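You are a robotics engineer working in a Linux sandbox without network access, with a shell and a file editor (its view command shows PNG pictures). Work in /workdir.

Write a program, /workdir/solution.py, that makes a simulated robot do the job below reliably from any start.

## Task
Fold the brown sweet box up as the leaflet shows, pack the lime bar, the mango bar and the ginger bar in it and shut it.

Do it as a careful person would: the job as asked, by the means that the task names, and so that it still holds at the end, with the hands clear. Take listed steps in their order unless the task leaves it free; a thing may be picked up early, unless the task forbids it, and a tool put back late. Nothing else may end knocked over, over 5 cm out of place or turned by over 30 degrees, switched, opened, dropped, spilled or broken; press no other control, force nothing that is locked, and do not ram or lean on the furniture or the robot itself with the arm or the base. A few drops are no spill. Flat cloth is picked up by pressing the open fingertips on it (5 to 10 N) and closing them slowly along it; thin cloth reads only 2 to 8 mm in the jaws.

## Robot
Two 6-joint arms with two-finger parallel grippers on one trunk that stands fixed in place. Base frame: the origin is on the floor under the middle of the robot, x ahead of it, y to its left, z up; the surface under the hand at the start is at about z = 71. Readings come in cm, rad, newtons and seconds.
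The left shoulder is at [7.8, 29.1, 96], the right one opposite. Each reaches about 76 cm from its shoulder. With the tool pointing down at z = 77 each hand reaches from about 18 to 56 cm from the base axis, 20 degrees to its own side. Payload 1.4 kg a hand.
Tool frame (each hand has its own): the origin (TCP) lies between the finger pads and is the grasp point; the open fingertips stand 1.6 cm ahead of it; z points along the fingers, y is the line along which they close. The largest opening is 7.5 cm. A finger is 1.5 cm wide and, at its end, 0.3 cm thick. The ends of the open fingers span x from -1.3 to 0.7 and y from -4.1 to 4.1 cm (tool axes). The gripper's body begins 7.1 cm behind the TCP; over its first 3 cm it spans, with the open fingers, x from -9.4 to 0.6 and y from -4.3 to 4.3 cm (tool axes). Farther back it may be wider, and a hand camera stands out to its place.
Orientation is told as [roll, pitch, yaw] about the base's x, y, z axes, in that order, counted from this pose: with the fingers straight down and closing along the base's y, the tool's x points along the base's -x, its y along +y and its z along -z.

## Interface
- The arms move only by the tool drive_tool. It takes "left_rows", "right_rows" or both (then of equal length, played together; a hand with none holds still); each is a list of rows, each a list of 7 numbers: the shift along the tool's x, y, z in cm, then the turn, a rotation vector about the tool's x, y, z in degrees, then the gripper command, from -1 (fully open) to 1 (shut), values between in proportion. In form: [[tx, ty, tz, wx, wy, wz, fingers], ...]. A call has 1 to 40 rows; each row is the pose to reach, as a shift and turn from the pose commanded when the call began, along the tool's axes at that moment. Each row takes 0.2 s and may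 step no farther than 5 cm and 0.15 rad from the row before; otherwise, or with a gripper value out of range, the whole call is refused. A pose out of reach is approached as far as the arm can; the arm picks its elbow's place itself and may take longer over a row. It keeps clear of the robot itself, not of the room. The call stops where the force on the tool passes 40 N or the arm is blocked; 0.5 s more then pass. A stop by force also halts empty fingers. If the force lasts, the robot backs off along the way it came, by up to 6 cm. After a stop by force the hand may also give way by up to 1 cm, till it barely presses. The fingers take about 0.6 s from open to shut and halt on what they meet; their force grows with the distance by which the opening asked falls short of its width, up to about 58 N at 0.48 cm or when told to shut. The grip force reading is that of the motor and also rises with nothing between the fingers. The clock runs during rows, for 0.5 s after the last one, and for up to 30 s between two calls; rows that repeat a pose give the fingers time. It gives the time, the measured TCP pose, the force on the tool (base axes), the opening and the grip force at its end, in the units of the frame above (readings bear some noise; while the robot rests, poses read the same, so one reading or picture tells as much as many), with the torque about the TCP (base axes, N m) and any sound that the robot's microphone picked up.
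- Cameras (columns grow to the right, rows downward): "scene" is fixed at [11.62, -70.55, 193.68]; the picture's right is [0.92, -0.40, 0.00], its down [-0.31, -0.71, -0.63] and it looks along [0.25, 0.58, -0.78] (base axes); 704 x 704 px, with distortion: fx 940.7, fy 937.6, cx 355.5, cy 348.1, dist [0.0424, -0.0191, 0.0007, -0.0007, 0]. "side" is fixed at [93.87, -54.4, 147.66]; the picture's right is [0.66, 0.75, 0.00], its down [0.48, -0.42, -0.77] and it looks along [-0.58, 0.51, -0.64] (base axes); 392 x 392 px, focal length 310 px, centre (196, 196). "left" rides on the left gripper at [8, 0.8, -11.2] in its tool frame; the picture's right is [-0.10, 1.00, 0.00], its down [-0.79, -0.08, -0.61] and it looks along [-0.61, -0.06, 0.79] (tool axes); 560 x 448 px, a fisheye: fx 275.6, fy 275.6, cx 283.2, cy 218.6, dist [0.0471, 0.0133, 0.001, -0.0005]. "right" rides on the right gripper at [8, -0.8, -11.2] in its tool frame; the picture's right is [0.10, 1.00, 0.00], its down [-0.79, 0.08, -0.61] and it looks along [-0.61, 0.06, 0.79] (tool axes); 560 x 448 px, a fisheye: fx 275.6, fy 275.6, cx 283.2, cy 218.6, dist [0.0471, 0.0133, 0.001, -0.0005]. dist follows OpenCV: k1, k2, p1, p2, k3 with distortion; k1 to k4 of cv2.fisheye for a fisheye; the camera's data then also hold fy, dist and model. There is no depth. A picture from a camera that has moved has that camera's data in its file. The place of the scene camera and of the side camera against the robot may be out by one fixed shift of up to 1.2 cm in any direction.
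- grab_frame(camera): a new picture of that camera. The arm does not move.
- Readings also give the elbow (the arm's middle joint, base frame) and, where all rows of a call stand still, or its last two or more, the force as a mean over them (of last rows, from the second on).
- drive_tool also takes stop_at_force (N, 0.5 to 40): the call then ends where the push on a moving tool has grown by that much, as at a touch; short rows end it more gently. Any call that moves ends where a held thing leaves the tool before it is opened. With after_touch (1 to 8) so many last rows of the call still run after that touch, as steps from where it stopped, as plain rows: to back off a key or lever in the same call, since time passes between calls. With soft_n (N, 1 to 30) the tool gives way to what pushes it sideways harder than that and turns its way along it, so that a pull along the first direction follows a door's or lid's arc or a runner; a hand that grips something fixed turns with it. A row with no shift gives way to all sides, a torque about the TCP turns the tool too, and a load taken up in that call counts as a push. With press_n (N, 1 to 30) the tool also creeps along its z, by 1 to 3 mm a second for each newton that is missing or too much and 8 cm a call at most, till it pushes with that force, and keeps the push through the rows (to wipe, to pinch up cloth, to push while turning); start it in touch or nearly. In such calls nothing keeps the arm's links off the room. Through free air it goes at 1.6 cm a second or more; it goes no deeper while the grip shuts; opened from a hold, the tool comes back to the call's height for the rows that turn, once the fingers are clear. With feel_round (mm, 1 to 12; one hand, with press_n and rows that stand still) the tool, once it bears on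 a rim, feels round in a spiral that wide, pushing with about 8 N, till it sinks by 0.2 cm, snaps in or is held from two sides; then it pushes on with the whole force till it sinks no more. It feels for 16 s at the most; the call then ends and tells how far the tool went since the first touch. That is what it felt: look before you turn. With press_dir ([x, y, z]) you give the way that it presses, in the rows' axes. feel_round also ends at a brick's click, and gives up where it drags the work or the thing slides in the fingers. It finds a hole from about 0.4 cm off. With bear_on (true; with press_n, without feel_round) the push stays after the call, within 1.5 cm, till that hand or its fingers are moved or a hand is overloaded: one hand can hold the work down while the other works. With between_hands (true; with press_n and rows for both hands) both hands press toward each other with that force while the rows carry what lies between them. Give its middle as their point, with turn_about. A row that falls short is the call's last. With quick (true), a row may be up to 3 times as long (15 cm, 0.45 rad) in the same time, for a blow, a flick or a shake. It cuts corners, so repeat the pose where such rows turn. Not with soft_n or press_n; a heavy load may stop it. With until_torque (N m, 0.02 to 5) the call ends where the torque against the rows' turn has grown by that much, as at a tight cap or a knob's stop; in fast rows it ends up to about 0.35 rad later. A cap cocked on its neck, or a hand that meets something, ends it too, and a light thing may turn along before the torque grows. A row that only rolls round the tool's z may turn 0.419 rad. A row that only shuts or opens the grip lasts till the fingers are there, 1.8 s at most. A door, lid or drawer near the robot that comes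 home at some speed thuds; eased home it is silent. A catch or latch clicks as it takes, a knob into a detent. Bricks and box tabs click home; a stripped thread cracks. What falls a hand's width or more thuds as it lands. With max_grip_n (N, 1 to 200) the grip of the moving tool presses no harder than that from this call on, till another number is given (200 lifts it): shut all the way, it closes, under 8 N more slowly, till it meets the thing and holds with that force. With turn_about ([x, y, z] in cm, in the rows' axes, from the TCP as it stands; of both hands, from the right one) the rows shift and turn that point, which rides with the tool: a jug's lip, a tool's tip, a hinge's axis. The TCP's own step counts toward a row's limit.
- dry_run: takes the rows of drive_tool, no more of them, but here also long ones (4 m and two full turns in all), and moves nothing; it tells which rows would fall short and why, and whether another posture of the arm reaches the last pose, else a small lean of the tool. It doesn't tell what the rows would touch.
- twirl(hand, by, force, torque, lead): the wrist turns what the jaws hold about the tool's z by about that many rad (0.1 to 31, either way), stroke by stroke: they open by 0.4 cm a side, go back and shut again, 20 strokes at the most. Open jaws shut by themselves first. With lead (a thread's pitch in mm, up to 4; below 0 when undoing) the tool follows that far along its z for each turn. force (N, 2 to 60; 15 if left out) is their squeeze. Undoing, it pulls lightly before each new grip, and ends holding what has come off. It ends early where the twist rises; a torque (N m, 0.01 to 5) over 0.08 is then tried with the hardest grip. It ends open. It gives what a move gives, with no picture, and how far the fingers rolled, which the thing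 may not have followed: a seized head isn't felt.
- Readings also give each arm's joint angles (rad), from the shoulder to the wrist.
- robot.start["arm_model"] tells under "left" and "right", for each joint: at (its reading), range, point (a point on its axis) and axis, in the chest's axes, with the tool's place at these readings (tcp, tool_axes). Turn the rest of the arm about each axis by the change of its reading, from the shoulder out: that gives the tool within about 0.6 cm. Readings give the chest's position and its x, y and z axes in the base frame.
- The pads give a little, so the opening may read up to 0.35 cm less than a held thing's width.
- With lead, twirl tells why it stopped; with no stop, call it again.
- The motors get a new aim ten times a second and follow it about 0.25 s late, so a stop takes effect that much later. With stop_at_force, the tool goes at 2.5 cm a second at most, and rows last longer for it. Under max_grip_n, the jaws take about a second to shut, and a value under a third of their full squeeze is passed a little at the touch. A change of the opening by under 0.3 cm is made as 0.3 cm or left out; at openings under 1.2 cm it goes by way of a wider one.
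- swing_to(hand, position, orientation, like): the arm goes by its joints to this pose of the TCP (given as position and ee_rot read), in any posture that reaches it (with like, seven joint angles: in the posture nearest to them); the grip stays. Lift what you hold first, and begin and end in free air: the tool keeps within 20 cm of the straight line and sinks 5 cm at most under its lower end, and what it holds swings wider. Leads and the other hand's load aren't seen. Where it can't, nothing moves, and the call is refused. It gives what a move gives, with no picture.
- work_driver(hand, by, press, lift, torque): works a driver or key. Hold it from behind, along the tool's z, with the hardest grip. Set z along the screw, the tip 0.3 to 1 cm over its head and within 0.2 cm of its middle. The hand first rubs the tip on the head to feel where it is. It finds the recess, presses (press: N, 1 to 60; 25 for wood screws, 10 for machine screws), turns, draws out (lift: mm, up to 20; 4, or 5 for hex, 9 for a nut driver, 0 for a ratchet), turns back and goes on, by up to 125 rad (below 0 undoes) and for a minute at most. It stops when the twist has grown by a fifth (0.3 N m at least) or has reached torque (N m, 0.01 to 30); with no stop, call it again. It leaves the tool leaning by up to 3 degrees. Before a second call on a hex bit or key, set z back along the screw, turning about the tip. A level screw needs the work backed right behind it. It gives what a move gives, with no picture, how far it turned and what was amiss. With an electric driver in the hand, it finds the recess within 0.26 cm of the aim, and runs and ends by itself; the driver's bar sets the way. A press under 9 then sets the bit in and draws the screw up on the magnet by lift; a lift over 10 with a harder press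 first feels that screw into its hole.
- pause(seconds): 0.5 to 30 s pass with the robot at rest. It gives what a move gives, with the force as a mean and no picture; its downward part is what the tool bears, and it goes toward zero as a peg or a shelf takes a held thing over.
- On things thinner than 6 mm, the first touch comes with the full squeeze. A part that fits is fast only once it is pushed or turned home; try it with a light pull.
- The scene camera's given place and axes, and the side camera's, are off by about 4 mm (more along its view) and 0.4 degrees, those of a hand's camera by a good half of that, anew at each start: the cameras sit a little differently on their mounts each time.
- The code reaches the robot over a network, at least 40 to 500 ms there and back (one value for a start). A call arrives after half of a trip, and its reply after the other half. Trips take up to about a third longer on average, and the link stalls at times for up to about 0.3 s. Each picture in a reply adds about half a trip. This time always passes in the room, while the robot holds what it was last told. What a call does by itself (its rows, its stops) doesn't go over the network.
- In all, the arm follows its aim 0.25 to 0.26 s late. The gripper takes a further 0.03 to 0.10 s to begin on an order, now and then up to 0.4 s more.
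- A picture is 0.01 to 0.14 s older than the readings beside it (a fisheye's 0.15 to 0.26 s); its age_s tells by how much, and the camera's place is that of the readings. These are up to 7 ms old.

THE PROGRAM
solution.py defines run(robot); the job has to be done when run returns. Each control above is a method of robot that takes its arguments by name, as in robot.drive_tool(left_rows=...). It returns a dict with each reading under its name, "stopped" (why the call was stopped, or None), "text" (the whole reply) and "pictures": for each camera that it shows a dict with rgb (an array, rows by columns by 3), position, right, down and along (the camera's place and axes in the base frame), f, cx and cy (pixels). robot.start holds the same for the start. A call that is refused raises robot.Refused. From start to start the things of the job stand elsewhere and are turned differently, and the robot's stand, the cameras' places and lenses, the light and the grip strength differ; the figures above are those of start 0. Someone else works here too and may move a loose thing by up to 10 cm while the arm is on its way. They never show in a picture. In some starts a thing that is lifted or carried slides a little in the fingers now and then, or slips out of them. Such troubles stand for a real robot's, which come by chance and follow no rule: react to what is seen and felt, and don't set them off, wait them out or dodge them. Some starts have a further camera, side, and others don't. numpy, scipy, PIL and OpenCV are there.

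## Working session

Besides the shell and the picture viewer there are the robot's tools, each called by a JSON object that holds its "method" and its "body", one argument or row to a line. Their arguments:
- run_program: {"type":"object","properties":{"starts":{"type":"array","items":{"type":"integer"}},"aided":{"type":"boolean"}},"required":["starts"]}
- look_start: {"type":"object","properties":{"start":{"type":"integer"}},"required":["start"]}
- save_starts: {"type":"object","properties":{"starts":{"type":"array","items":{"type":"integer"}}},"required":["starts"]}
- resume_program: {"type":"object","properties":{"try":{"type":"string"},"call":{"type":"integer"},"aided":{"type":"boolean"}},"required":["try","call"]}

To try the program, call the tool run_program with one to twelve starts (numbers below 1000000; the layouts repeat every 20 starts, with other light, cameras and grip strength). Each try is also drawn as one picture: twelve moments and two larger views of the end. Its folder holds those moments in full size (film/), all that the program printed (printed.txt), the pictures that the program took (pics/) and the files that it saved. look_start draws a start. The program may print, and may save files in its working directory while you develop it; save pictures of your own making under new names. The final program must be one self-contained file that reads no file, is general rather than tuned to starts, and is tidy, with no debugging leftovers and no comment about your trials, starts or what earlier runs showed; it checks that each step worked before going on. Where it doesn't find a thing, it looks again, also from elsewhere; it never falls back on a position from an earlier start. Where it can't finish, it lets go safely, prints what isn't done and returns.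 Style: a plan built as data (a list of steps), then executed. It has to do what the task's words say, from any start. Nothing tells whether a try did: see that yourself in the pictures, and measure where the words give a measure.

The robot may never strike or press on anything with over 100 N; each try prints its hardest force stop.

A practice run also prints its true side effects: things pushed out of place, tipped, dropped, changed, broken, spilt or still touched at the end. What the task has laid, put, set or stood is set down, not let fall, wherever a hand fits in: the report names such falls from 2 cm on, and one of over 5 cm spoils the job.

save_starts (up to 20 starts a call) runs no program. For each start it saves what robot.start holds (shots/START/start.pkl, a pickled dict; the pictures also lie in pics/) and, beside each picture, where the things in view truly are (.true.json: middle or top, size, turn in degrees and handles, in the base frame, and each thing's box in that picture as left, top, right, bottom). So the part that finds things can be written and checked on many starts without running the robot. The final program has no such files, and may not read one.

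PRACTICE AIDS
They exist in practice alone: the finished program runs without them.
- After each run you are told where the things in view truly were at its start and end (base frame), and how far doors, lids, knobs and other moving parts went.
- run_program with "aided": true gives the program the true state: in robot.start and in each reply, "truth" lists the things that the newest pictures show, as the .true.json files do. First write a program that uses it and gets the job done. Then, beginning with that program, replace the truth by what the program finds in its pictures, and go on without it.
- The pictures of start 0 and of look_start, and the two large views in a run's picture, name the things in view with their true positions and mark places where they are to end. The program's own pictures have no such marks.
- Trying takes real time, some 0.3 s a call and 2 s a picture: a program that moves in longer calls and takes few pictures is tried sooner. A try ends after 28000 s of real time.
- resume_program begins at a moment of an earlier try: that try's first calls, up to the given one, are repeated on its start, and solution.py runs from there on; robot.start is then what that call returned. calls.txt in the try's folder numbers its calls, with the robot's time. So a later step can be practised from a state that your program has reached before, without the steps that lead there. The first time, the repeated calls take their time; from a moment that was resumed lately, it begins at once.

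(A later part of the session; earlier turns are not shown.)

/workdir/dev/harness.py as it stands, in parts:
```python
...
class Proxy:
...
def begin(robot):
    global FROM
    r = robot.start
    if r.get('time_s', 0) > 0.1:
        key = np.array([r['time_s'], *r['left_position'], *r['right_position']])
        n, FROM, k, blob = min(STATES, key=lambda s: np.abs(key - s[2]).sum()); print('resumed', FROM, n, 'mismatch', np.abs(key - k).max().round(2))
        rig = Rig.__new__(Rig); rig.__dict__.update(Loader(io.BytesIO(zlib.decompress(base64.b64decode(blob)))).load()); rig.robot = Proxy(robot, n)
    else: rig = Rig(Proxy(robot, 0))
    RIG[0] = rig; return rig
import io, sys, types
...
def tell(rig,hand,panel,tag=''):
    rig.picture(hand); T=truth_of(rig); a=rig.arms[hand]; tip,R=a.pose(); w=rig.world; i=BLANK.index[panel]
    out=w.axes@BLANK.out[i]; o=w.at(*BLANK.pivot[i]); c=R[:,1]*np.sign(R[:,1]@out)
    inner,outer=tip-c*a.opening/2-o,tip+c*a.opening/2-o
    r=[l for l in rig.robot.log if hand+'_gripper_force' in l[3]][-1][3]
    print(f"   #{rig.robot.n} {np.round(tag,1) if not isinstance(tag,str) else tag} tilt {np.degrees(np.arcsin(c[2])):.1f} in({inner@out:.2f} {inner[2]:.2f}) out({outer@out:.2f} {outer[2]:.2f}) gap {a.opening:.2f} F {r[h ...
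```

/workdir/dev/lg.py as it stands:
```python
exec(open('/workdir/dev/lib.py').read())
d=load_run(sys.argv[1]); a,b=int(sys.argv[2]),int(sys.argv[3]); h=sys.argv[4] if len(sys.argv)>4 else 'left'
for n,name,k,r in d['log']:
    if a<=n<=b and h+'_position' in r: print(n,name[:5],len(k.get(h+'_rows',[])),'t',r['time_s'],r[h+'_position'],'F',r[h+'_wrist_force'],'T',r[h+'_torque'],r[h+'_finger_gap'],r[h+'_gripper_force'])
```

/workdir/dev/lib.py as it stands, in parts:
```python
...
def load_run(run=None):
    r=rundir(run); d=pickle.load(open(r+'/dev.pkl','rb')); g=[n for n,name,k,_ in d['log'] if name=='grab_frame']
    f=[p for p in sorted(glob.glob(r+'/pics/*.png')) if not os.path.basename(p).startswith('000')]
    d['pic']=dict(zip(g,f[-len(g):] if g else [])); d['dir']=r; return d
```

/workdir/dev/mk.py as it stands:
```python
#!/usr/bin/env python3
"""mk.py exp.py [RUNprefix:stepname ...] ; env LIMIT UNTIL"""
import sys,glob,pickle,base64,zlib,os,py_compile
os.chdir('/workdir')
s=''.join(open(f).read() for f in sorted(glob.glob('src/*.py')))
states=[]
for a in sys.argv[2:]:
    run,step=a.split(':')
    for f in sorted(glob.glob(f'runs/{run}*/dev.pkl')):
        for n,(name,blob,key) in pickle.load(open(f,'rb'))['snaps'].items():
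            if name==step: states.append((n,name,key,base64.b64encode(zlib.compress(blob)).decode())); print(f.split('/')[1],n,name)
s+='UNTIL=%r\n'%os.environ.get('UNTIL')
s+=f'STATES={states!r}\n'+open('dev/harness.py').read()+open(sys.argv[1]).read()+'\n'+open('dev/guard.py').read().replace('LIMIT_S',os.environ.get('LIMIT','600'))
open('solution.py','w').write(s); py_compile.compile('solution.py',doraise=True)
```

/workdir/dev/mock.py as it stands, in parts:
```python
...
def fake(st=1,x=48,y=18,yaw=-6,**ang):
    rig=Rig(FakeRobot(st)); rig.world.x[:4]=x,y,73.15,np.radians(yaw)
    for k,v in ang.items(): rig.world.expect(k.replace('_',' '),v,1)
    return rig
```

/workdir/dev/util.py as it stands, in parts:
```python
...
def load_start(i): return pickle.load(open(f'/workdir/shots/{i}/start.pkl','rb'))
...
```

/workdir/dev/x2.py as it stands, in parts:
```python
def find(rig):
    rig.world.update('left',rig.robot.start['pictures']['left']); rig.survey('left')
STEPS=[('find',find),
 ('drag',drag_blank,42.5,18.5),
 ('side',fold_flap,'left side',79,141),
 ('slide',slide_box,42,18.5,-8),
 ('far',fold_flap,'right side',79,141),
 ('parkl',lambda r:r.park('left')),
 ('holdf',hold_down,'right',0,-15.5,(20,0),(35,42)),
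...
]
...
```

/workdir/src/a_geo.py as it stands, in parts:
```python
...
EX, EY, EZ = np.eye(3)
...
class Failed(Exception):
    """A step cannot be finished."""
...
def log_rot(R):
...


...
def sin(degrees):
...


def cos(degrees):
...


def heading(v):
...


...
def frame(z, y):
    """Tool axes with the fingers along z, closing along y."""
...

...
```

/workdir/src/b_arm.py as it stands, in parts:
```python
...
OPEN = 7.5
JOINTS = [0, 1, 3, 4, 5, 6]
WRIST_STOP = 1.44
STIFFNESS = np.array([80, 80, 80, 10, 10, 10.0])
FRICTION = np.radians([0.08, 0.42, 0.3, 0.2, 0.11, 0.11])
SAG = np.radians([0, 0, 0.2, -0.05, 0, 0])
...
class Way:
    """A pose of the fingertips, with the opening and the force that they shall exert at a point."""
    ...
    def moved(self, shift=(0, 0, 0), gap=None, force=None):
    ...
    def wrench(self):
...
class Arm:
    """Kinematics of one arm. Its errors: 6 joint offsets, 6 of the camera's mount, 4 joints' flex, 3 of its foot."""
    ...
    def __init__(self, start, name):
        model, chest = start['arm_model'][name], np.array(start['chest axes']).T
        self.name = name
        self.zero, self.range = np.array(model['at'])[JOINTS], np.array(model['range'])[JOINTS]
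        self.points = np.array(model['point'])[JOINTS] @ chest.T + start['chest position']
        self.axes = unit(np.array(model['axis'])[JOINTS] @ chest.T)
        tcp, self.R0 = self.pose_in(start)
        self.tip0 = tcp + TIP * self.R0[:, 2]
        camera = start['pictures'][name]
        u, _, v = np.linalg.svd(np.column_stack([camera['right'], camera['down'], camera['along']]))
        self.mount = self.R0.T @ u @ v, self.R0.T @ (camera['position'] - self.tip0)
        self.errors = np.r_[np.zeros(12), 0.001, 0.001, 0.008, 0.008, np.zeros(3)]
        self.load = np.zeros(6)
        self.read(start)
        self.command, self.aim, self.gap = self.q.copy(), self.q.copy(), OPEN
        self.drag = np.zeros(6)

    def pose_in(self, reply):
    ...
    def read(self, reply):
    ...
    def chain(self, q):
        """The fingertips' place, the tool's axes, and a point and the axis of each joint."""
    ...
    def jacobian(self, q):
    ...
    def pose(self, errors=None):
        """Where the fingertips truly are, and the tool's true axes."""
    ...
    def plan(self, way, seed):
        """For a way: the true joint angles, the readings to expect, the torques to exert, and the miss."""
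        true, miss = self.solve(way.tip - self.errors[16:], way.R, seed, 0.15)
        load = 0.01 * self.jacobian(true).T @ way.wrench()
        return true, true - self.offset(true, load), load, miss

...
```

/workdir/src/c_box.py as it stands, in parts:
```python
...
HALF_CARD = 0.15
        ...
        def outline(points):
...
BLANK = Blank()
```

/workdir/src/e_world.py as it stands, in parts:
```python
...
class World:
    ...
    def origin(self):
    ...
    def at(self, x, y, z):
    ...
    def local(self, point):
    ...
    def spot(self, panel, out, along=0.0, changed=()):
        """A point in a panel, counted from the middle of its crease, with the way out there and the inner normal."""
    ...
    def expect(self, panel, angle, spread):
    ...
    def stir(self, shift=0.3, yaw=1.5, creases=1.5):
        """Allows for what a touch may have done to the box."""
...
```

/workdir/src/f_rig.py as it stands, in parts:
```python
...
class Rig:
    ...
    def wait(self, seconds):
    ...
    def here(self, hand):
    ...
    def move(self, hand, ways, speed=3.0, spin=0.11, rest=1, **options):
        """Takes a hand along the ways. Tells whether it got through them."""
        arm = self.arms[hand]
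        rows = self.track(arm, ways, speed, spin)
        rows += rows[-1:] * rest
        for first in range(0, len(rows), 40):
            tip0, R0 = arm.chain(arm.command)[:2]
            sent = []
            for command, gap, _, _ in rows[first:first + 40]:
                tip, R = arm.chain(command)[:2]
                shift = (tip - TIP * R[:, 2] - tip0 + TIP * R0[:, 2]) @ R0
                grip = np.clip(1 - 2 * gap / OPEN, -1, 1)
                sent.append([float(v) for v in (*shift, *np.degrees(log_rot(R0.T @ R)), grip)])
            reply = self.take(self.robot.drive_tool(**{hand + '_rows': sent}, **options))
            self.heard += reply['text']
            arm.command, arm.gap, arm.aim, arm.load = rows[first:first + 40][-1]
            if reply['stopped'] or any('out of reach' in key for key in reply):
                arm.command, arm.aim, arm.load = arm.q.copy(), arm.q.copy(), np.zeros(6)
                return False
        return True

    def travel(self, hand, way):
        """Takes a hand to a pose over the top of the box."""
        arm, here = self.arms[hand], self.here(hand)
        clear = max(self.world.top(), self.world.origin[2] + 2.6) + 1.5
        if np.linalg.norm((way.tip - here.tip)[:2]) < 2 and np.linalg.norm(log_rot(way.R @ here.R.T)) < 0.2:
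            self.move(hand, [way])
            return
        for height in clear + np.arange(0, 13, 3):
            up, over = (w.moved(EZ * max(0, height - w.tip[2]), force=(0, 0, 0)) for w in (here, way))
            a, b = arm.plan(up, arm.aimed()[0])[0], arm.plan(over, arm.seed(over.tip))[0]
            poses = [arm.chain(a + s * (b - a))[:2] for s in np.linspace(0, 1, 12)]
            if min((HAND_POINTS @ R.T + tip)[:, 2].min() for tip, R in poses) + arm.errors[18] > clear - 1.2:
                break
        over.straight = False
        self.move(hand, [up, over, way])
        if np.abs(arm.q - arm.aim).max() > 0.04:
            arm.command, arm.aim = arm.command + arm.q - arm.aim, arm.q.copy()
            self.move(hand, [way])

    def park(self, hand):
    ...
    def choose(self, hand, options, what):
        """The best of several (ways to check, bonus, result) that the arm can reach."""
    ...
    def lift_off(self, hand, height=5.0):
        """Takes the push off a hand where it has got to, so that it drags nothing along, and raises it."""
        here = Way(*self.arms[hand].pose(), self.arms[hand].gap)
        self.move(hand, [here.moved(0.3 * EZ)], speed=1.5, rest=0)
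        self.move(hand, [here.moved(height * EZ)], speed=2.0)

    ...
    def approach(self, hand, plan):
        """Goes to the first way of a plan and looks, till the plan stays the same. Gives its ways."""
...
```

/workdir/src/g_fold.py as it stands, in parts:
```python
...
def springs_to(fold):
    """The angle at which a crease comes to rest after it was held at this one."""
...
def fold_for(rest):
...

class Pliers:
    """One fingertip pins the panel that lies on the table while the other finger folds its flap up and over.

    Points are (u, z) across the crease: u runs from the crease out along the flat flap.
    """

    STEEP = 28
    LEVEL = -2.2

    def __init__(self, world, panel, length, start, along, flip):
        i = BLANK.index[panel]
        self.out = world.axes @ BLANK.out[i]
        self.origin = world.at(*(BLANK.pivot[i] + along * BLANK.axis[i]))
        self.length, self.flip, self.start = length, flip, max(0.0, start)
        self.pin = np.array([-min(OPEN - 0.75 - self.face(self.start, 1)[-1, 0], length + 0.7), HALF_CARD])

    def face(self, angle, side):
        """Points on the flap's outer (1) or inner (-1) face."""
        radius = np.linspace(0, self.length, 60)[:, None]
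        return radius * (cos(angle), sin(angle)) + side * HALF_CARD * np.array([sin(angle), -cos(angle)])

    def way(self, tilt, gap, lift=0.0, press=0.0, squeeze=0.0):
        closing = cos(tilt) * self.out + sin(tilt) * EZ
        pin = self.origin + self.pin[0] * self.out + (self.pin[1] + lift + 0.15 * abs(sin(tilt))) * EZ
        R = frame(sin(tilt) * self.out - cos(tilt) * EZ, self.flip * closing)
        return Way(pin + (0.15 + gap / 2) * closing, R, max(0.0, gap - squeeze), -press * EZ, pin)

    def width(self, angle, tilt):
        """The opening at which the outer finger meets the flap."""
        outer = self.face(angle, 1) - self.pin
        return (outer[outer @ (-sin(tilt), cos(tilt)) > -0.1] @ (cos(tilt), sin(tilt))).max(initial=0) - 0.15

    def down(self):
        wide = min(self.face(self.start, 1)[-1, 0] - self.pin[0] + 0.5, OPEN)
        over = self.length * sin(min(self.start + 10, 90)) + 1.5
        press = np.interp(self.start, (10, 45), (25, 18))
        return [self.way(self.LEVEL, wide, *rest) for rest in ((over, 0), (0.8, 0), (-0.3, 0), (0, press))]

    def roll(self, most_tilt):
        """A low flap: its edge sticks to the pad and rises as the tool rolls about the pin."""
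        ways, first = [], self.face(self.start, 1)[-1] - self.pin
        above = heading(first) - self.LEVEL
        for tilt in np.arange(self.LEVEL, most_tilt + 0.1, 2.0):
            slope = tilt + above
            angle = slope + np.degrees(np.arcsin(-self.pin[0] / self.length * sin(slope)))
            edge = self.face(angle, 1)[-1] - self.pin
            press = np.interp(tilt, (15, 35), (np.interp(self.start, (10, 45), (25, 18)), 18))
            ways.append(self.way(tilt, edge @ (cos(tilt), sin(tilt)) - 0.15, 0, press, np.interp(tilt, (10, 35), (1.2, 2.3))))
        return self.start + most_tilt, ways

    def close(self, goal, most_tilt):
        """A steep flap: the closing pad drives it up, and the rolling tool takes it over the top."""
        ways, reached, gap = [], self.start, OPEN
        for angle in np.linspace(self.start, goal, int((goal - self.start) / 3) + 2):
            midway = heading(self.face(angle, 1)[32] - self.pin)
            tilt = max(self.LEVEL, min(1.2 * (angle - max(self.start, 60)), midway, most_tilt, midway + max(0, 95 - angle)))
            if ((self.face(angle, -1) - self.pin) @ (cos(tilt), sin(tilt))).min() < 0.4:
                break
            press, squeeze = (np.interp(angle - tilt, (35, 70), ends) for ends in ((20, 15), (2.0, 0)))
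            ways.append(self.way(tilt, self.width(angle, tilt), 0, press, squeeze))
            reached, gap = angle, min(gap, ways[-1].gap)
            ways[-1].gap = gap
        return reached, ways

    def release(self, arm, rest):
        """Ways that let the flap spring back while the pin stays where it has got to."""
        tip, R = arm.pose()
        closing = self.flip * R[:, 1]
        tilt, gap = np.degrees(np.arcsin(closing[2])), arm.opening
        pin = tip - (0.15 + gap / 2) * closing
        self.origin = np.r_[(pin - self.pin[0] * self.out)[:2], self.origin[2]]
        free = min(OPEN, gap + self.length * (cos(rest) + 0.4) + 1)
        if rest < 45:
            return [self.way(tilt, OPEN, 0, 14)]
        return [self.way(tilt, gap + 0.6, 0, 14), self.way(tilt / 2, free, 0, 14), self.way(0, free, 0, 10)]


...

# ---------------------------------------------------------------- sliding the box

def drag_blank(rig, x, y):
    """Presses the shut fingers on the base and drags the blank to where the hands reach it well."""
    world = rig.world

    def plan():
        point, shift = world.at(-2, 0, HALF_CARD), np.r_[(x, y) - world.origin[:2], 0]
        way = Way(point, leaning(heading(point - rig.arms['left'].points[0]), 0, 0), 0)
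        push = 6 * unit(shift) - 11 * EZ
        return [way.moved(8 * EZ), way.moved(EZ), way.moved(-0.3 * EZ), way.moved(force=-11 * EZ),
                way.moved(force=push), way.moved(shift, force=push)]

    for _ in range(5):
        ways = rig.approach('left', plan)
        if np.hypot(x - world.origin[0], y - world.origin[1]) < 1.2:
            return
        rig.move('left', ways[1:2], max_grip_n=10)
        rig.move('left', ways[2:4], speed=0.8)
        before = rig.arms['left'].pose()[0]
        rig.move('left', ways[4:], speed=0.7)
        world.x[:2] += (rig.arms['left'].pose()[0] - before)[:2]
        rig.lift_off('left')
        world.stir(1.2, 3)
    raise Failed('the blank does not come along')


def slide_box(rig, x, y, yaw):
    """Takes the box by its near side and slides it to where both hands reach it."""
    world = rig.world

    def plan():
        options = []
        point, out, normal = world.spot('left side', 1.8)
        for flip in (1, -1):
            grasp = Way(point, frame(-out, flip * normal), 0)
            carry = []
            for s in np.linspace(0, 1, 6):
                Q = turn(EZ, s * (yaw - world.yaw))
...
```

```bash
cd /workdir; python3 dev/lg.py 033_start3 106 206 | cut -c1-140; cat > /tmp/t.py <<'E'
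exec(open('/workdir/dev/lib.py').read())
d=load_run('033_start3'); arm=Arm(load_start(3),'left')
for m in d['moves']:
    if m['n'] in (30,31,41,42,53,64,75,109,110,119,120,130,139,149,160,161,171,202,203):
        a,R=arm.chain(m['c'])[:2]; b,Q=arm.chain(m['q'])[:2]
        print(m['n'],m['ok'],'cmd-meas',(a-b).round(1),np.degrees(log_rot(R@Q.T)).round(0),'dq',np.degrees(m['q']-m['aim']).round(1),'q',np.degrees(m['q']).round())
for n,name,k,r in d['log']:
    if n in (121,131,172): print(n,len(k['left_rows']),np.round(k['left_rows'][::4],1))
E
python3 /tmp/t.py
```

```text
107 drive 3 t 212.4 [51.97, 17.0, 75.37] F [0.5, -0.3, 0.2] T [-0.02, 0.01, 0.01] 7.26 0.1
108 drive 14 t 215.8 [51.99, 17.28, 74.34] F [-1.7, -0.5, 25.0] T [0.15, 0.9, 0.0] 7.26 0.4
109 drive 6 t 217.6 [51.67, 17.26, 74.43] F [-0.1, -0.4, 23.4] T [0.1, 0.81, -0.07] 6.5 15.9
110 drive 12 t 220.8 [49.98, 17.55, 75.26] F [-0.9, 0.0, 21.8] T [0.18, 0.45, 0.07] 4.9 0.0
112 pause 0 t 225.6 [49.87, 17.5, 75.19] F [0.9, -0.5, 20.8] T [0.07, 0.46, 0.02] 4.9 0.2
113 drive 6 t 227.4 [51.49, 17.17, 75.91] F [-1.0, 0.5, 14.4] T [0.11, 0.48, -0.05] 7.46 0.1
114 drive 6 t 229.3 [51.97, 16.95, 76.62] F [-0.5, 1.7, 0.1] T [-0.01, -0.05, 0.02] 7.49 0.1
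115 drive 3 t 230.5 [51.96, 16.98, 80.09] F [-3.0, 1.2, 0.7] T [-0.01, 0.07, -0.02] 7.49 0.1
116 drive 10 t 233.2 [52.22, 17.11, 77.33] F [0.6, 0.3, 0.4] T [0.03, 0.04, 0.03] 7.49 0.0
118 drive 3 t 236.4 [52.13, 17.17, 75.31] F [4.4, -0.3, -1.0] T [0.04, 0.03, 0.0] 7.49 0.0
119 drive 14 t 239.8 [52.21, 17.32, 74.34] F [-0.8, 0.0, 26.0] T [0.12, 0.97, -0.02] 7.49 0.0
120 drive 6 t 241.7 [51.78, 17.42, 74.39] F [1.0, -0.2, 24.4] T [0.1, 0.87, -0.02] 6.56 13.2
121 drive 26 t 248.2 [49.59, 17.54, 76.65] F [0.5, -0.8, 0.7] T [-0.01, -0.04, 0.0] 3.23 0.0
122 drive 2 t 249.7 [50.31, 17.49, 77.57] F [0.6, 0.1, 5.6] T [0.0, 0.07, 0.0] 7.46 0.1
123 drive 1 t 250.6 [50.28, 17.48, 77.66] F [1.7, -0.2, 0.9] T [-0.04, 0.08, -0.01] 7.49 0.0
124 drive 5 t 252.2 [49.47, 17.66, 81.45] F [0.9, 0.0, -0.4] T [-0.05, -0.01, 0.02] 7.49 0.2
125 drive 15 t 255.9 [50.5, 17.45, 77.28] F [-2.8, 0.6, 0.5] T [0.03, 0.0, 0.0] 7.49 0.0
126 drive 2 t 256.9 [51.77, 17.05, 78.98] F [7.4, -1.3, -1.5] T [0.02, 0.03, -0.06] 7.49 0.1
128 drive 3 t 260.1 [50.98, 17.34, 75.4] F [-2.2, 0.1, 0.6] T [0.02, 0.0, 0.01] 7.49 0.0
129 drive 13 t 263.3 [51.14, 17.49, 74.42] F [0.8, -0.9, 23.9] T [0.24, 0.97, 0.03] 7.49 0.1
130 drive 6 t 265.1 [50.62, 17.55, 74.44] F [-0.6, 0.0, 22.8] T [0.1, 0.76, 0.02] 6.27 14.3
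131 drive 26 t 268.6 [49.98, 17.32, 76.16] F [0.4, -0.4, -0.4] T [-0.06, -0.02, -0.01] 4.58 0.0
132 drive 2 t 269.7 [50.67, 17.32, 76.59] F [1.9, 0.7, 2.0] T [0.01, 0.07, 0.01] 7.46 0.1
133 drive 1 t 270.5 [50.62, 17.37, 76.67] F [-1.0, 0.0, -0.9] T [-0.01, -0.05, 0.0] 7.49 0.1
134 drive 5 t 272.1 [50.11, 17.52, 81.64] F [0.2, -0.6, -0.2] T [-0.03, -0.03, -0.02] 7.49 0.3
135 drive 8 t 274.4 [49.53, 17.85, 78.51] F [0.5, -0.4, 0.4] T [0.04, 0.04, 0.0] 7.49 0.1
137 drive 3 t 277.9 [49.11, 18.23, 74.92] F [-1.4, -0.5, 2.8] T [0.03, -0.12, 0.05] 7.49 0.1
138 drive 12 t 280.9 [49.13, 18.4, 74.37] F [-5.8, 1.9, 27.4] T [-0.26, -0.85, -0.01] 7.42 0.0
139 drive 6 t 282.7 [49.37, 18.39, 74.39] F [-0.6, 0.0, 24.9] T [0.08, 0.79, -0.15] 6.72 14.6
140 drive 26 t 289.1 [47.04, 18.71, 76.7] F [-0.5, -0.1, 1.5] T [0.02, -0.01, 0.03] 3.68 0.0
141 drive 2 t 290.7 [48.0, 18.49, 77.61] F [-1.0, 0.4, 4.7] T [0.03, 0.08, 0.0] 7.46 0.0
142 drive 2 t 291.7 [48.16, 18.4, 77.71] F [-0.5, -0.2, -1.8] T [-0.04, -0.07, -0.02] 7.49 0.0
143 drive 5 t 293.3 [47.72, 18.52, 82.23] F [0.5, 0.3, 0.0] T [0.0, 0.04, -0.02] 7.49 0.0
144 drive 15 t 297.0 [48.8, 18.04, 78.17] F [-2.0, 0.3, 0.1] T [0.01, 0.02, 0.02] 7.49 0.0
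145 drive 2 t 298.1 [49.34, 17.8, 79.42] F [-0.1, 0.5, -0.5] T [0.01, -0.01, 0.03] 7.49 0.1
147 drive 4 t 301.0 [48.4, 18.02, 75.39] F [0.5, 0.3, 1.3] T [-0.01, 0.01, 0.0] 7.49 0.2
148 drive 11 t 303.8 [48.36, 18.16, 74.47] F [-0.5, 0.1, 21.0] T [0.14, 0.53, 0.06] 7.49 0.1
149 drive 6 t 305.8 [48.33, 18.3, 74.6] F [-2.0, 1.3, 18.1] T [0.04, 0.45, 0.02] 4.93 7.6
150 drive 38 t 311.7 [46.43, 18.54, 76.62] F [0.1, -0.9, 1.0] T [-0.04, -0.08, 0.04] 3.42 0.1
151 drive 2 t 313.2 [46.99, 18.41, 77.27] F [-0.7, 1.0, 4.3] T [0.03, 0.09, -0.02] 7.46 0.1
152 drive 1 t 314.0 [46.85, 18.43, 77.37] F [0.4, 0.5, -0.7] T [-0.03, 0.0, -0.02] 7.46 0.0
153 drive 7 t 316.1 [46.51, 18.59, 83.07] F [0.6, 0.0, -0.2] T [-0.03, 0.0, -0.01] 7.46 0.1
154 drive 10 t 318.8 [44.5, 18.74, 79.68] F [0.3, 0.6, -0.2] T [0.01, 0.02, 0.02] 6.88 0.1
156 drive 2 t 320.9 [46.5, 18.75, 78.48] F [-1.7, 0.0, -0.2] T [0.01, 0.0, -0.01] 7.26 0.1
158 drive 4 t 323.2 [46.09, 18.91, 74.92] F [-0.4, -0.1, 3.5] T [0.0, -0.16, 0.06] 7.26 0.1
159 drive 10 t 325.9 [46.06, 19.03, 74.49] F [-6.0, 0.9, 25.1] T [-0.1, -0.81, 0.14] 7.2 0.0
160 drive 6 t 327.9 [46.56, 18.97, 74.48] F [2.5, 0.7, 22.6] T [0.16, 0.63, -0.16] 4.67 5.5
161 drive 37 t 336.1 [43.34, 19.57, 75.74] F [-3.4, 1.5, 23.1] T [0.19, 0.23, -0.03] 2.62 20.4
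163 pause 0 t 340.9 [43.3, 19.56, 75.75] F [-4.6, 1.2, 22.8] T [0.24, 0.2, -0.03] 2.53 21.3
164 drive 11 t 342.0 [44.28, 19.41, 76.55] F [0.4, 0.1, 1.2] T [-0.05, -0.05, -0.01] 3.68 1.6
165 drive 1 t 342.9 [44.48, 19.57, 76.84] F [0.9, -0.3, 2.1] T [0.05, 0.06, 0.05] 6.08 0.0
166 drive 7 t 344.9 [43.92, 19.63, 82.3] F [0.3, 0.5, -1.0] T [-0.01, 0.0, 0.0] 6.08 0.1
167 drive 10 t 347.6 [43.27, 19.39, 79.63] F [0.4, -1.1, 0.6] T [-0.02, 0.01, 0.02] 6.69 0.0
169 drive 4 t 351.1 [43.86, 19.54, 75.17] F [1.5, 0.2, 2.4] T [0.0, 0.01, -0.02] 7.3 0.4
170 drive 8 t 353.3 [43.94, 19.65, 74.67] F [-4.3, 0.9, 23.5] T [-0.09, -0.72, 0.1] 7.23 0.1
171 drive 6 t 355.2 [44.29, 19.64, 74.63] F [-0.8, 0.5, 21.0] T [0.07, 0.25, -0.03] 5.38 5.3
172 drive 33 t 363.0 [41.23, 19.94, 76.11] F [-0.1, -0.8, -0.2] T [-0.09, -0.08, -0.02] 2.14 0.1
173 drive 2 t 364.6 [42.32, 19.83, 77.26] F [-1.8, 0.7, 6.9] T [0.04, 0.15, 0.0] 7.46 0.1
174 drive 2 t 365.7 [42.06, 19.84, 77.34] F [1.2, 0.4, 3.4] T [-0.04, 0.09, -0.05] 7.49 0.0
175 drive 7 t 367.7 [41.69, 19.94, 82.89] F [-0.2, 0.4, -0.7] T [-0.01, -0.03, -0.02] 7.49 0.0
176 drive 11 t 370.6 [40.37, 19.92, 79.5] F [-1.3, 0.9, 0.0] T [0.01, -0.01, 0.04] 6.78 0.0
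177 drive 2 t 371.6 [41.65, 19.63, 81.09] F [0.6, -0.1, 0.0] T [0.04, -0.04, -0.01] 6.78 0.1
179 drive 3 t 373.4 [43.78, 19.45, 78.35] F [-0.9, 0.2, 0.8] T [0.04, 0.01, -0.02] 7.1 0.0
181 drive 3 t 375.6 [43.51, 19.62, 75.27] F [0.3, -0.2, -0.3] T [0.0, -0.03, -0.02] 7.1 0.0
182 drive 10 t 378.2 [43.63, 19.74, 74.46] F [0.1, 0.1, 24.2] T [0.16, 0.89, 0.02] 7.1 1.0
183 drive 6 t 380.1 [43.27, 19.81, 74.52] F [-0.4, -0.2, 22.7] T [0.07, 0.75, 0.01] 6.34 16.0
184 drive 26 t 382.6 [43.0, 19.59, 75.84] F [0.0, -0.5, 0.8] T [-0.05, -0.04, 0.03] 5.47 0.0
185 drive 2 t 383.7 [43.46, 19.67, 75.92] F [1.5, -0.3, 5.6] T [0.07, 0.24, 0.01] 7.46 0.0
186 drive 1 t 384.5 [43.4, 19.84, 76.04] F [1.4, -1.0, -1.0] T [-0.04, 0.02, 0.01] 7.46 0.0
187 drive 5 t 386.1 [43.04, 19.93, 81.21] F [-0.3, -0.7, -0.4] T [-0.04, -0.01, 0.02] 7.46 0.0
188 drive 6 t 388.0 [42.21, 20.29, 78.48] F [-3.0, 1.1, 1.0] T [0.0, -0.07, 0.0] 7.46 0.1
190 drive 4 t 391.3 [42.34, 20.27, 74.88] F [2.4, 0.2, 0.9] T [-0.03, -0.08, 0.01] 7.46 0.1
191 drive 9 t 393.7 [42.39, 20.58, 74.46] F [-6.9, 2.3, 26.6] T [-0.26, -0.81, 0.09] 7.39 0.1
192 drive 6 t 395.5 [42.51, 20.49, 74.46] F [0.4, 0.6, 22.7] T [0.1, 0.81, -0.14] 6.94 9.4
193 drive 26 t 402.5 [40.35, 20.88, 76.94] F [-2.2, -0.2, -0.2] T [0.0, 0.06, 0.05] 3.2 2.5
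194 drive 2 t 404.0 [40.78, 20.86, 77.54] F [-1.1, 0.5, 5.7] T [0.03, 0.13, 0.02] 7.46 0.1
195 drive 1 t 404.8 [40.78, 20.84, 77.66] F [0.0, -0.1, -2.4] T [-0.07, -0.06, -0.01] 7.46 0.0
196 drive 5 t 406.5 [40.4, 21.0, 82.28] F [0.1, 0.2, -1.2] T [-0.01, -0.02, -0.02] 7.49 0.1
197 drive 14 t 410.0 [41.61, 20.25, 78.26] F [0.0, -0.9, 1.1] T [0.04, 0.01, -0.01] 7.49 0.1
198 drive 2 t 411.0 [42.3, 19.89, 79.79] F [2.8, -0.9, -0.9] T [0.05, -0.03, 0.0] 7.49 0.0
200 drive 4 t 414.4 [41.01, 20.26, 75.27] F [-0.9, -0.8, -0.1] T [-0.01, 0.02, 0.04] 7.49 0.1
201 drive 8 t 416.6 [41.08, 20.48, 74.52] F [-0.7, 0.0, 21.5] T [0.24, 0.87, 0.03] 7.49 0.2
202 drive 6 t 418.5 [40.34, 20.5, 74.53] F [-2.1, 0.6, 20.6] T [0.07, 0.52, -0.09] 4.8 4.3
203 drive 36 t 426.9 [37.31, 21.0, 74.89] F [2.7, -1.1, 11.3] T [0.01, -0.07, -0.05] 1.73 0.0
205 pause 0 t 431.7 [37.3, 21.0, 74.89] F [1.7, -1.4, 11.5] T [0.01, -0.06, -0.03] 1.73 0.1
206 drive 10 t 434.3 [41.02, 20.39, 74.8] F [-0.7, -0.5, 11.9] T [0.05, 0.26, 0.0] 5.25 0.0
30 True cmd-meas [-5.3  3.2 -3.1] [10.  9. -1.] dq [-0.1  0.2 -0.6  1.6 -0.4 -0.3] q [  4.  30. 129.  21.  88.  62.]
31 True cmd-meas [ 0.9  1.  -4.5] [ 4. -4.  1.] dq [-0.2  0.1 -0.3  0.9 -0.5 -0.3] q [  9.  43. 103.  52.  96.  68.]
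41 True cmd-meas [-5.1  3.  -3. ] [ 9.  9. -1.] dq [-0.2 -0.1 -0.1  1.  -0.4 -0.2] q [  4.  29. 129.  20.  88.  62.]
42 True cmd-meas [ 3.3 -0.4 -5.1] [ 0. -9.  1.] dq [ 0.   0.6 -0.2  1.   0.5  0.4] q [ 11.  55.  86.  69. 100.  73.]
53 True cmd-meas [ 3.2 -0.6 -5.2] [-0. -9.  1.] dq [-0.2  0.5  0.2  0.8  0.9  0.3] q [ 12.  57.  81.  72. 100.  73.]
64 True cmd-meas [ 3.3 -0.8 -4.8] [-0. -9.  1.] dq [-0.3  0.8 -0.6  2.8  0.4 -0.2] q [12. 62. 73. 75. 99. 73.]
75 True cmd-meas [ 1.9 -0.2 -4.4] [ 1. -6.  1.] dq [-0.2  0.2 -0.2  1.5  0.2 -0.2] q [12. 59. 75. 70. 97. 72.]
109 True cmd-meas [-2.2  2.6 -7.2] [7. 3. 0.] dq [ 0.  -0.4  0.7 -0.4 -0.  -0.3] q [10. 60. 70. 52. 89. 91.]
110 True cmd-meas [-8.4  3.3 -6.7] [ 9. 15. -0.] dq [-0.1  0.2  0.1  1.1 -0.1 -0.7] q [ 10.  42. 106.  14.  91.  91.]
119 True cmd-meas [-2.4  2.6 -7.6] [ 7.  3. -0.] dq [-0.1  0.3 -0.5  0.6 -0.  -0.2] q [10. 61. 66. 54. 89. 91.]
120 True cmd-meas [-2.2  2.5 -7.2] [ 7.  3. -0.] dq [-0.1  0.   0.   0.4 -0.  -0.2] q [10. 60. 68. 53. 89. 91.]
130 True cmd-meas [-1.9  2.4 -6.4] [ 7.  2. -0.] dq [-0.1  0.  -0.1  0.3 -0.3 -0.2] q [10. 58. 74. 50. 89. 91.]
139 True cmd-meas [-1.5  1.9 -6.1] [6. 2. 1.] dq [-0.2 -0.4  0.8 -0.   0.7 -1.7] q [ 9. 55. 79. 47. 90. 89.]
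149 True cmd-meas [-1.6  1.9 -4.9] [5. 3. 0.] dq [-0.  -0.7  0.9 -1.2  0.3 -0.1] q [10. 51. 86. 43. 90. 90.]
160 True cmd-meas [-1.1  1.7 -4.4] [5. 1. 1.] dq [ 0.   0.2 -0.5  1.   0.6 -0.6] q [ 9. 50. 90. 43. 90. 90.]
161 True cmd-meas [-9.5  2.1 -6.9] [ 6. 21. -1.] dq [-0.2 -1.4  0.2 -0.7  1.  -0.7] q [ 10.  31. 144. -34.  92.  90.]
171 True cmd-meas [-1.7  1.5 -3.5] [5. 2. 0.] dq [-0.3 -0.1 -0.3 -1.3  0.2 -0.5] q [  9.  44. 101.  35.  90.  89.]
202 True cmd-meas [ 0.   1.6 -3.2] [ 5. -1.  0.] dq [ 0.  -0.4  0.5  0.8  0.1 -0.3] q [  8.  39. 110.  33.  90.  87.]
203 True cmd-meas [-8.4  2.1 -5. ] [ 6. 18. -1.] dq [ 0.1  0.8 -0.1 -2.   0.4  0.1] q [  8.  30. 158. -46.  89.  88.]
121 26 [[-0.   0.7 -0.1  0.5 -0.1  0.2 -0.4]
 [-0.1  3.8 -0.5  2.6 -0.2  0.8 -0.4]
 [ 0.   6.8 -0.5  4.8 -0.2  1.5 -0.3]
 [ 0.3  8.5 -0.9  9.7  0.6  1.8 -0.2]
 [ 0.6  9.3 -1.  16.1  1.2  1.8 -0. ]
 [ 0.8 10.5 -0.2 21.6  1.4  2.   0.1]
 [ 1.  11.9  1.4 25.8  1.3  2.6  0.2]]
131 26 [[-0.   0.7 -0.1  0.6 -0.1  0.1 -0.4]
 [-0.   3.7 -0.5  2.9 -0.2  0.8 -0.4]
 [ 0.   6.6 -0.5  5.3 -0.2  1.4 -0.3]
 [ 0.3  8.4 -0.7 10.   0.4  1.7 -0.1]
 [ 0.6  9.5 -0.6 16.   1.   1.8  0. ]
 [ 0.8 10.8  0.5 20.9  1.2  2.1  0.1]
 [ 1.  12.2  1.9 25.4  1.1  2.5  0.2]]
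172 33 [[ 0.   0.1 -0.1 -0.1  0.1  0.  -0.4]
 [ 0.1  1.5 -0.6  2.   0.3  0.2 -0.4]
 [ 0.2  5.2 -0.7  9.   0.1  0.8 -0.3]
 [ 0.4  8.7  0.2 16.2 -0.   1.4 -0.3]
 [ 0.6 10.1  1.2 19.7  0.2  1.6 -0.2]
 [ 0.7  9.8  1.1 21.4  0.5  1.4 -0.1]
 [ 0.7 10.3  1.4 21.1  0.5  1.4  0.2]
 [ 0.7 10.7  1.6 20.8  0.5  1.5  0.3]
 [ 0.7 10.9  1.7 20.7  0.5  1.5  0.4]]
```

View /workdir/runs/033_start3/film.png

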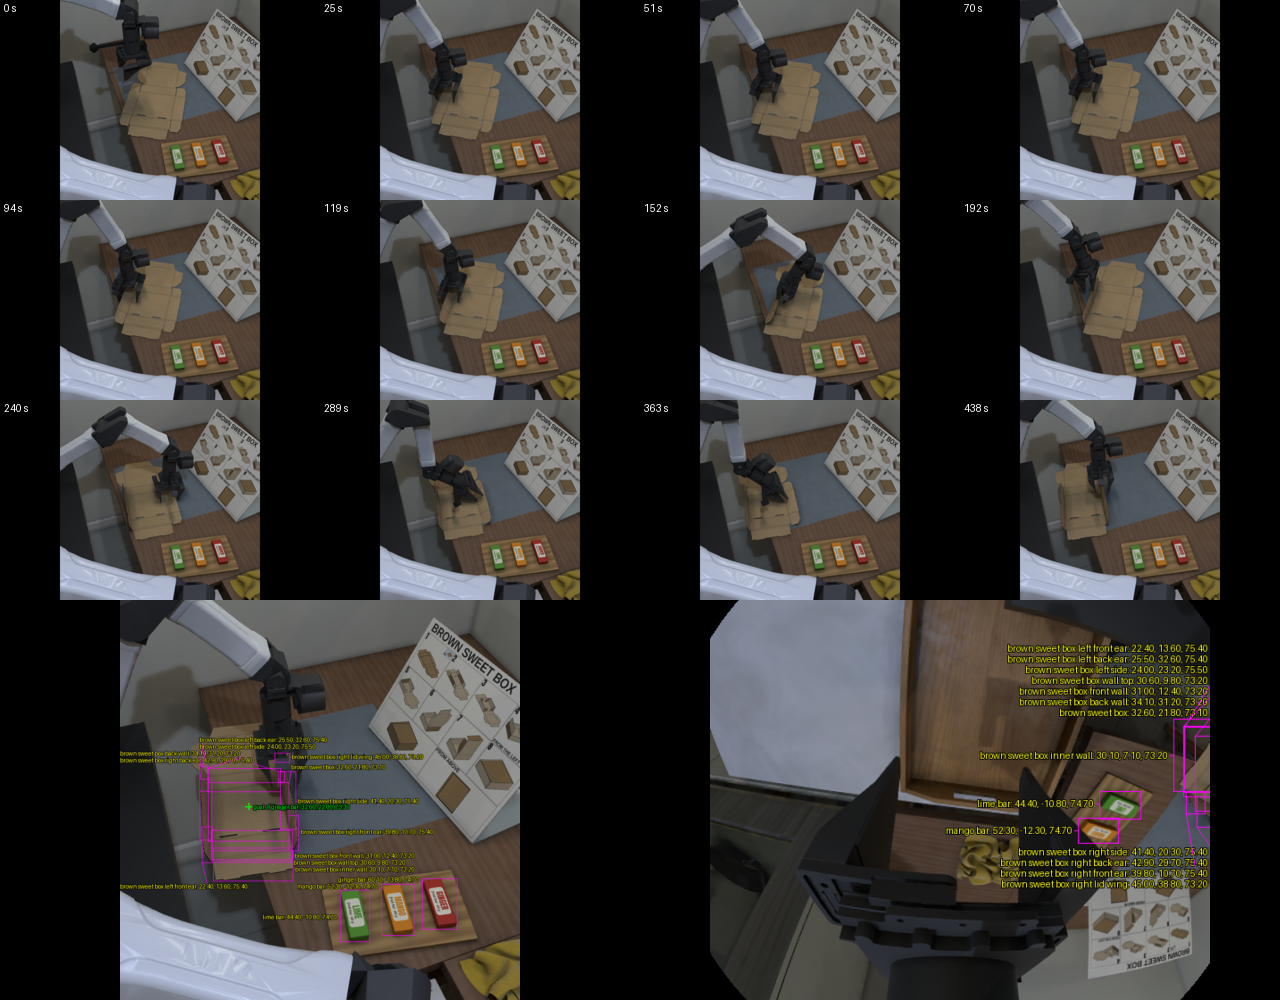

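```bash
cd /workdir
python3 - <<'E'
s=open('src/b_arm.py').read()
s=s.replace('''        load = 0.01 * self.jacobian(true).T @ way.wrench()
''','''        J = self.jacobian(true)
        load = 0.01 * J.T @ way.wrench()
        bent = J @ (load / STIFFNESS)
        load /= max(1, np.linalg.norm(bent[:3]) / MOST_BEND[0], np.linalg.norm(bent[3:]) / MOST_BEND[1])
''')
s=s.replace("WRIST_STOP = 1.44\n","WRIST_STOP = 1.44\nMOST_BEND = 10.3, 0.32\n")
s=s.replace("        self.drag = np.zeros(6)\n","        self.drag, self.adrift = np.zeros(6), False\n")
open('src/b_arm.py','w').write(s)

s=open('src/f_rig.py').read()
s=s.replace("arm.command, arm.aim, arm.load = arm.q.copy(), arm.q.copy(), np.zeros(6)","arm.command, arm.aim, arm.load, arm.adrift = arm.q.copy(), arm.q.copy(), np.zeros(6), True")
s=s.replace('''        if np.linalg.norm((way.tip - here.tip)[:2]) < 2 and np.linalg.norm(log_rot(way.R @ here.R.T)) < 0.2:
''','''        near = np.linalg.norm((way.tip - here.tip)[:2]) < 2 and np.linalg.norm(log_rot(way.R @ here.R.T)) < 0.2
        if near and not arm.adrift:
''')
s=s.replace('''        self.move(hand, [up, over, way])
        if np.abs(arm.q - arm.aim).max() > 0.04:
            arm.command, arm.aim = arm.command + arm.q - arm.aim, arm.q.copy()
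            self.move(hand, [way])
''','''        self.move(hand, [up, over, way], rest=1 + 2 * arm.adrift)
        for _ in range(3):
            if not arm.adrift and np.abs(arm.q - arm.aim).max() < 0.04:
                break
            arm.command, arm.aim, arm.adrift = arm.command + arm.q - arm.aim, arm.q.copy(), False
            self.move(hand, [way])
''')
s=s.replace('''        """Takes the push off a hand where it has got to, so that it drags nothing along, and raises it."""''','''        """Takes the push off a hand where it has got to, so that it drags nothing along, and draws it back."""''')
s=s.replace("self.move(hand, [here.moved(height * EZ)], speed=2.0)","self.move(hand, [here.moved(0.3 * EZ - height * here.R[:, 2])], speed=2.0)")
open('src/f_rig.py','w').write(s)

s=open('src/g_fold.py').read()
a=s.index('class Pliers:'); b=s.index('# ---------------------------------------------------------------- sliding the box')
s=s[:a]+'''class Pliers:
    """One fingertip pins the panel that lies on the table while the other finger folds its flap up and over.

    Points are (u, z) across the crease: u runs from the crease out along the flat flap.
    """

    LEVEL = -2.2
    AT_CREASE = -0.45

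    def __init__(self, world, panel, length, start, along, flip, wide):
        i = BLANK.index[panel]
        self.out = world.axes @ BLANK.out[i]
        self.origin = world.at(*(BLANK.pivot[i] + along * BLANK.axis[i]))
        self.length, self.flip, self.start, self.wide = length, flip, max(0.0, start), wide
        self.edge = self.face(self.start, 1)[-1, 0]
        self.pin = np.array([-min(OPEN - 0.75 - self.edge, length + 0.5) if wide else self.AT_CREASE, HALF_CARD])

    def face(self, angle, side):
        """Points on the flap's outer (1) or inner (-1) face."""
        radius = np.linspace(0, self.length, 60)[:, None]
        return radius * (cos(angle), sin(angle)) + side * HALF_CARD * np.array([sin(angle), -cos(angle)])

    def way(self, tilt, gap, lift=0.0, press=0.0, squeeze=0.0):
        closing = cos(tilt) * self.out + sin(tilt) * EZ
        pin = self.origin + self.pin[0] * self.out + (self.pin[1] + lift + 0.15 * abs(sin(tilt))) * EZ
        R = frame(sin(tilt) * self.out - cos(tilt) * EZ, self.flip * closing)
        return Way(pin + (0.15 + gap / 2) * closing, R, max(0.0, gap - squeeze), -press * EZ, pin)

    def follow(self, arm):
        """Takes the pin to be where it has got to. Gives the tool's tilt and the pin's place."""
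        tip, R = arm.pose()
        closing = self.flip * R[:, 1]
        shift = tip - (0.15 + arm.opening / 2) * closing - self.origin
        self.pin[0] = shift @ self.out
        self.origin = self.origin + (shift - self.pin[0] * self.out) * (1, 1, 0)
        return np.degrees(np.arcsin(closing[2]))

    def press(self, tilt):
        return np.interp(tilt + self.start, (8, 25, 45), (25, 20, 17))

    def down(self):
        gap = min(self.edge - self.pin[0] + 0.9, OPEN)
        over = self.length * sin(min(self.start + 10, 90)) + 1.5
        return [self.way(self.LEVEL, gap, *rest) for rest in ((over, 0), (0.8, 0), (-0.3, 0), (0, self.press(0)))]

    def grip(self):
        """Takes a low flap by its edge; the closing pad drives a steep one upright."""
        gap = self.edge - self.pin[0] - 0.15
        return [self.way(self.LEVEL, np.interp(self.start, (20, 40), (gap, 0.3)), 0, self.press(0), 1.0 + OPEN * (self.start > 20))]

    def roll(self, gap, most_tilt):
        """Rolls the tool about the pin, with the flap's edge stuck to the pad or the flap between the pads."""
        return [self.way(tilt, gap, 0, self.press(tilt) if gap > 1.5 else 9, 1.3)
                for tilt in np.linspace(self.LEVEL, most_tilt, int(most_tilt / 1.5) + 3)]

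    def overfold(self, start, goal, most_tilt):
        """Presses an upright flap down toward the pin."""
        ways = []
        for angle in np.linspace(start, goal, int((goal - start) / 3) + 2):
            outer, inner = self.face(angle, 1) - self.pin, self.face(angle, -1) - self.pin
            tilt = max(self.LEVEL, min(1.2 * (angle - max(self.start, 60)), heading(outer[34]), most_tilt))
            closing, up = (cos(tilt), sin(tilt)), (-sin(tilt), cos(tilt))
            if ways and (inner @ closing).min() < 0.25:
                break
            gap = (outer[outer @ up > -0.1] @ closing).max(initial=0) - 0.15
            ways.append(self.way(tilt, gap, 0, np.interp(angle, (70, 110), (17, 23))))
        return ways

    def release(self, arm):
        tilt = self.follow(arm)
        if self.wide:
            return [self.way(tilt, arm.opening + 0.6, 0, 18), self.way(tilt / 2, OPEN, 0, 14), self.way(0, OPEN, 0, 10)]
        return [self.way(tilt, min(self.length + 1.6, OPEN), 0, 10)]


def plan_pliers(rig, panel, length, start, goal, places):
    """The pliers for the most effective stroke that the left arm can reach, and their greatest tilt."""
    def best(tilts, wide):
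        options = []
        for tilt in tilts:
            for along in places:
                for flip in (1, -1):
                    pliers = Pliers(rig.world, panel, length, start, along, flip, wide)
                    checks = [pliers.way(-2, 7, 0, 25), pliers.way(tilt, 3, 0, 16)]
                    options.append((checks, 0.012 * tilt - 0.01 * abs(along), (pliers, tilt)))
        return rig.choose('left', options, 'the ' + panel)

    pliers, tilt = best((62, 56, 51, 46, 41, 37, 33, 29, 25, 20)[0 if start > 40 else 2:], False)
    return best((31, 27, 24, 20), True) if start > 50 and 90 + tilt < goal - 3 else (pliers, tilt)


def stroke(rig, pliers, goal, most_tilt, panel):
    """Folds a flap as far toward the goal as one stroke can, holds it and lets it go. Gives about how far that was."""
    arm, down = rig.arms['left'], pliers.down()
    rig.move('left', down[:2], max_grip_n=25 if pliers.wide else 13)
    going, reached = rig.move('left', down[2:], speed=0.8), pliers.start
    if going and pliers.wide:
        going, reached = rig.move('left', pliers.overfold(pliers.start, goal - 12, most_tilt), spin=0.055), goal
        for angle in (goal - 5, goal):
            tell(rig, 'left', panel)  # DEV
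            pliers.follow(arm)
            going = going and rig.move('left', pliers.overfold(angle, angle, most_tilt)[:1], spin=0.055, rest=3)
    elif going and rig.move('left', pliers.grip(), speed=1.0, rest=8):
        tell(rig, 'left', panel)  # DEV
        pliers.follow(arm)
        ahead = 90 if arm.opening < 1.5 else pliers.start + 5
        tilt = np.clip(goal - ahead, 0, most_tilt if arm.opening < 1.5 else min(most_tilt, 48))
        going, reached = rig.move('left', pliers.roll(arm.opening, tilt), spin=0.055), ahead + tilt
    else:
        going = False
    if going:
        tell(rig, 'left', panel, reached)  # DEV
        rig.wait(4)
    rig.move('left', pliers.release(arm) if going else [rig.here('left').moved(gap=OPEN)], speed=1.5, max_grip_n=25)
    rig.lift_off('left', pliers.length + 1.5)
    return reached


def fold_flap(rig, panel, rest, most, places=(0, -2.5, 2.5)):
    """Folds a flap, stroke by stroke and by `most` at the most, till it stays at the angle `rest`."""
    world, goal, more = rig.world, min(fold_for(rest + 2), most), 0
    i = BLANK.index[panel]
    flaps = ['wall top', 'inner wall'] if panel == 'wall top' else [panel]
    length = np.quantile((BLANK.outline[BLANK.index[flaps[-1]]] - BLANK.pivot[i]) @ BLANK.out[i], 1 if len(flaps) == 1 else 0.5)

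    def angle():
        return heading(np.array([world.axes @ BLANK.out[i], EZ]) @ world.spot(flaps[-1], 1)[1])

    def plan():
        return plan_pliers(rig, panel, length, angle(), goal + more, places)

    reached = 0
    for _ in range(10):
        if np.linalg.norm(world.origin[:2] - WORK_PLACE[:2]) > 3:
            drag_blank(rig)
        rig.approach('left', lambda: plan()[0].down())
        if angle() >= rest - 2:
            return
        if reached >= goal - 1:
            more += np.clip(goal - fold_for(angle()), 0, 8)
        pliers, most_tilt = plan()
        reached = stroke(rig, pliers, goal + more, most_tilt, panel)
        world.stir()
        for flap in flaps:
            world.expect(flap, springs_to(reached) / len(flaps), 20 / len(flaps))
    raise Failed(f'the {panel} does not stay folded')


'''+s[b:]
s=s.replace("def drag_blank(rig, x, y):","WORK_PLACE = 42.5, 18.5, -8\n\n\ndef drag_blank(rig):").replace('''reach it well."""
    world = rig.world
''','''reach it well."""
    world, (x, y, _) = rig.world, WORK_PLACE
''').replace("def slide_box(rig, x, y, yaw):","def slide_box(rig):").replace('''both hands reach it."""
    world = rig.world
''','''both hands reach it."""
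    world, (x, y, yaw) = rig.world, WORK_PLACE
''')
open('src/g_fold.py','w').write(s)
s=open('dev/x2.py').read()
s=s.replace("drag_blank,42.5,18.5","drag_blank").replace("slide_box,42,18.5,-8","slide_box")
open('dev/x2.py','w').write(s)
s=open('dev/harness.py').read()
s=s.replace("rig.robot = Proxy(robot, n)\n","rig.robot = Proxy(robot, n)\n        for a in rig.arms.values(): a.__dict__.setdefault('adrift', False)\n")
open('dev/harness.py','w').write(s)
E
cat > /tmp/t.py <<'E'
exec(open('/workdir/dev/mock.py').read())
rig=fake(1,42.5,18.5,-8)
for panel,L in (('left side',4.73),('right side',4.73),('left lid wing',3.95),('right lid wing',3.95),('lid flap',3.93),('wall top',5.35)):
  for st in (0,32,70):
    t=time.time()
    try: p,r=plan_pliers(rig,panel,L,st,150,(0,-2.5,2.5))
    except Failed as e: print(e); continue
    print(panel,st,r,p.wide,p.flip,rig.world.local(p.origin).round(1),round(time.time()-t,2), len(p.overfold(st,140,r)) if p.wide else '')
E
python3 /tmp/t.py; UNTIL=parkl LIMIT=600 dev/mk.py dev/x2.py 033_start3:far
```

```text
left side 0 37 False 1 [-8.1 -0.   0. ] 0.17 
left side 32 37 False 1 [-8.1 -0.   0. ] 0.17 
left side 70 31 True 1 [-8.1 -0.   0. ] 0.31 25
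right side 0 51 False -1 [8.1 0.  0. ] 0.02 
right side 32 51 False -1 [8.1 0.  0. ] 0.02 
right side 70 62 False -1 [8.1 0.  0. ] 0.03 
left lid wing 0 33 False -1 [-7.7 18.5  0. ] 0.2 
left lid wing 32 33 False -1 [-7.7 18.5  0. ] 0.26 
left lid wing 70 27 True -1 [-7.7 18.5  0. ] 0.39 25
right lid wing 0 51 False -1 [ 7.7 18.5  0. ] 0.02 
right lid wing 32 51 False -1 [ 7.7 18.5  0. ] 0.02 
right lid wing 70 62 False -1 [ 7.7 18.5  0. ] 0.02 
lid flap 0 51 False 1 [ 0.  25.2  0. ] 0.01 
lid flap 32 51 False 1 [ 0.  25.2  0. ] 0.01 
lid flap 70 62 False 1 [ 0.  25.2  0. ] 0.01 
wall top 0 51 False -1 [  0.  -11.8   0. ] 0.03 
wall top 32 51 False -1 [  0.  -11.8   0. ] 0.02 
wall top 70 62 False -1 [  0.  -11.8   0. ] 0.03 
033_start3 104 far
```

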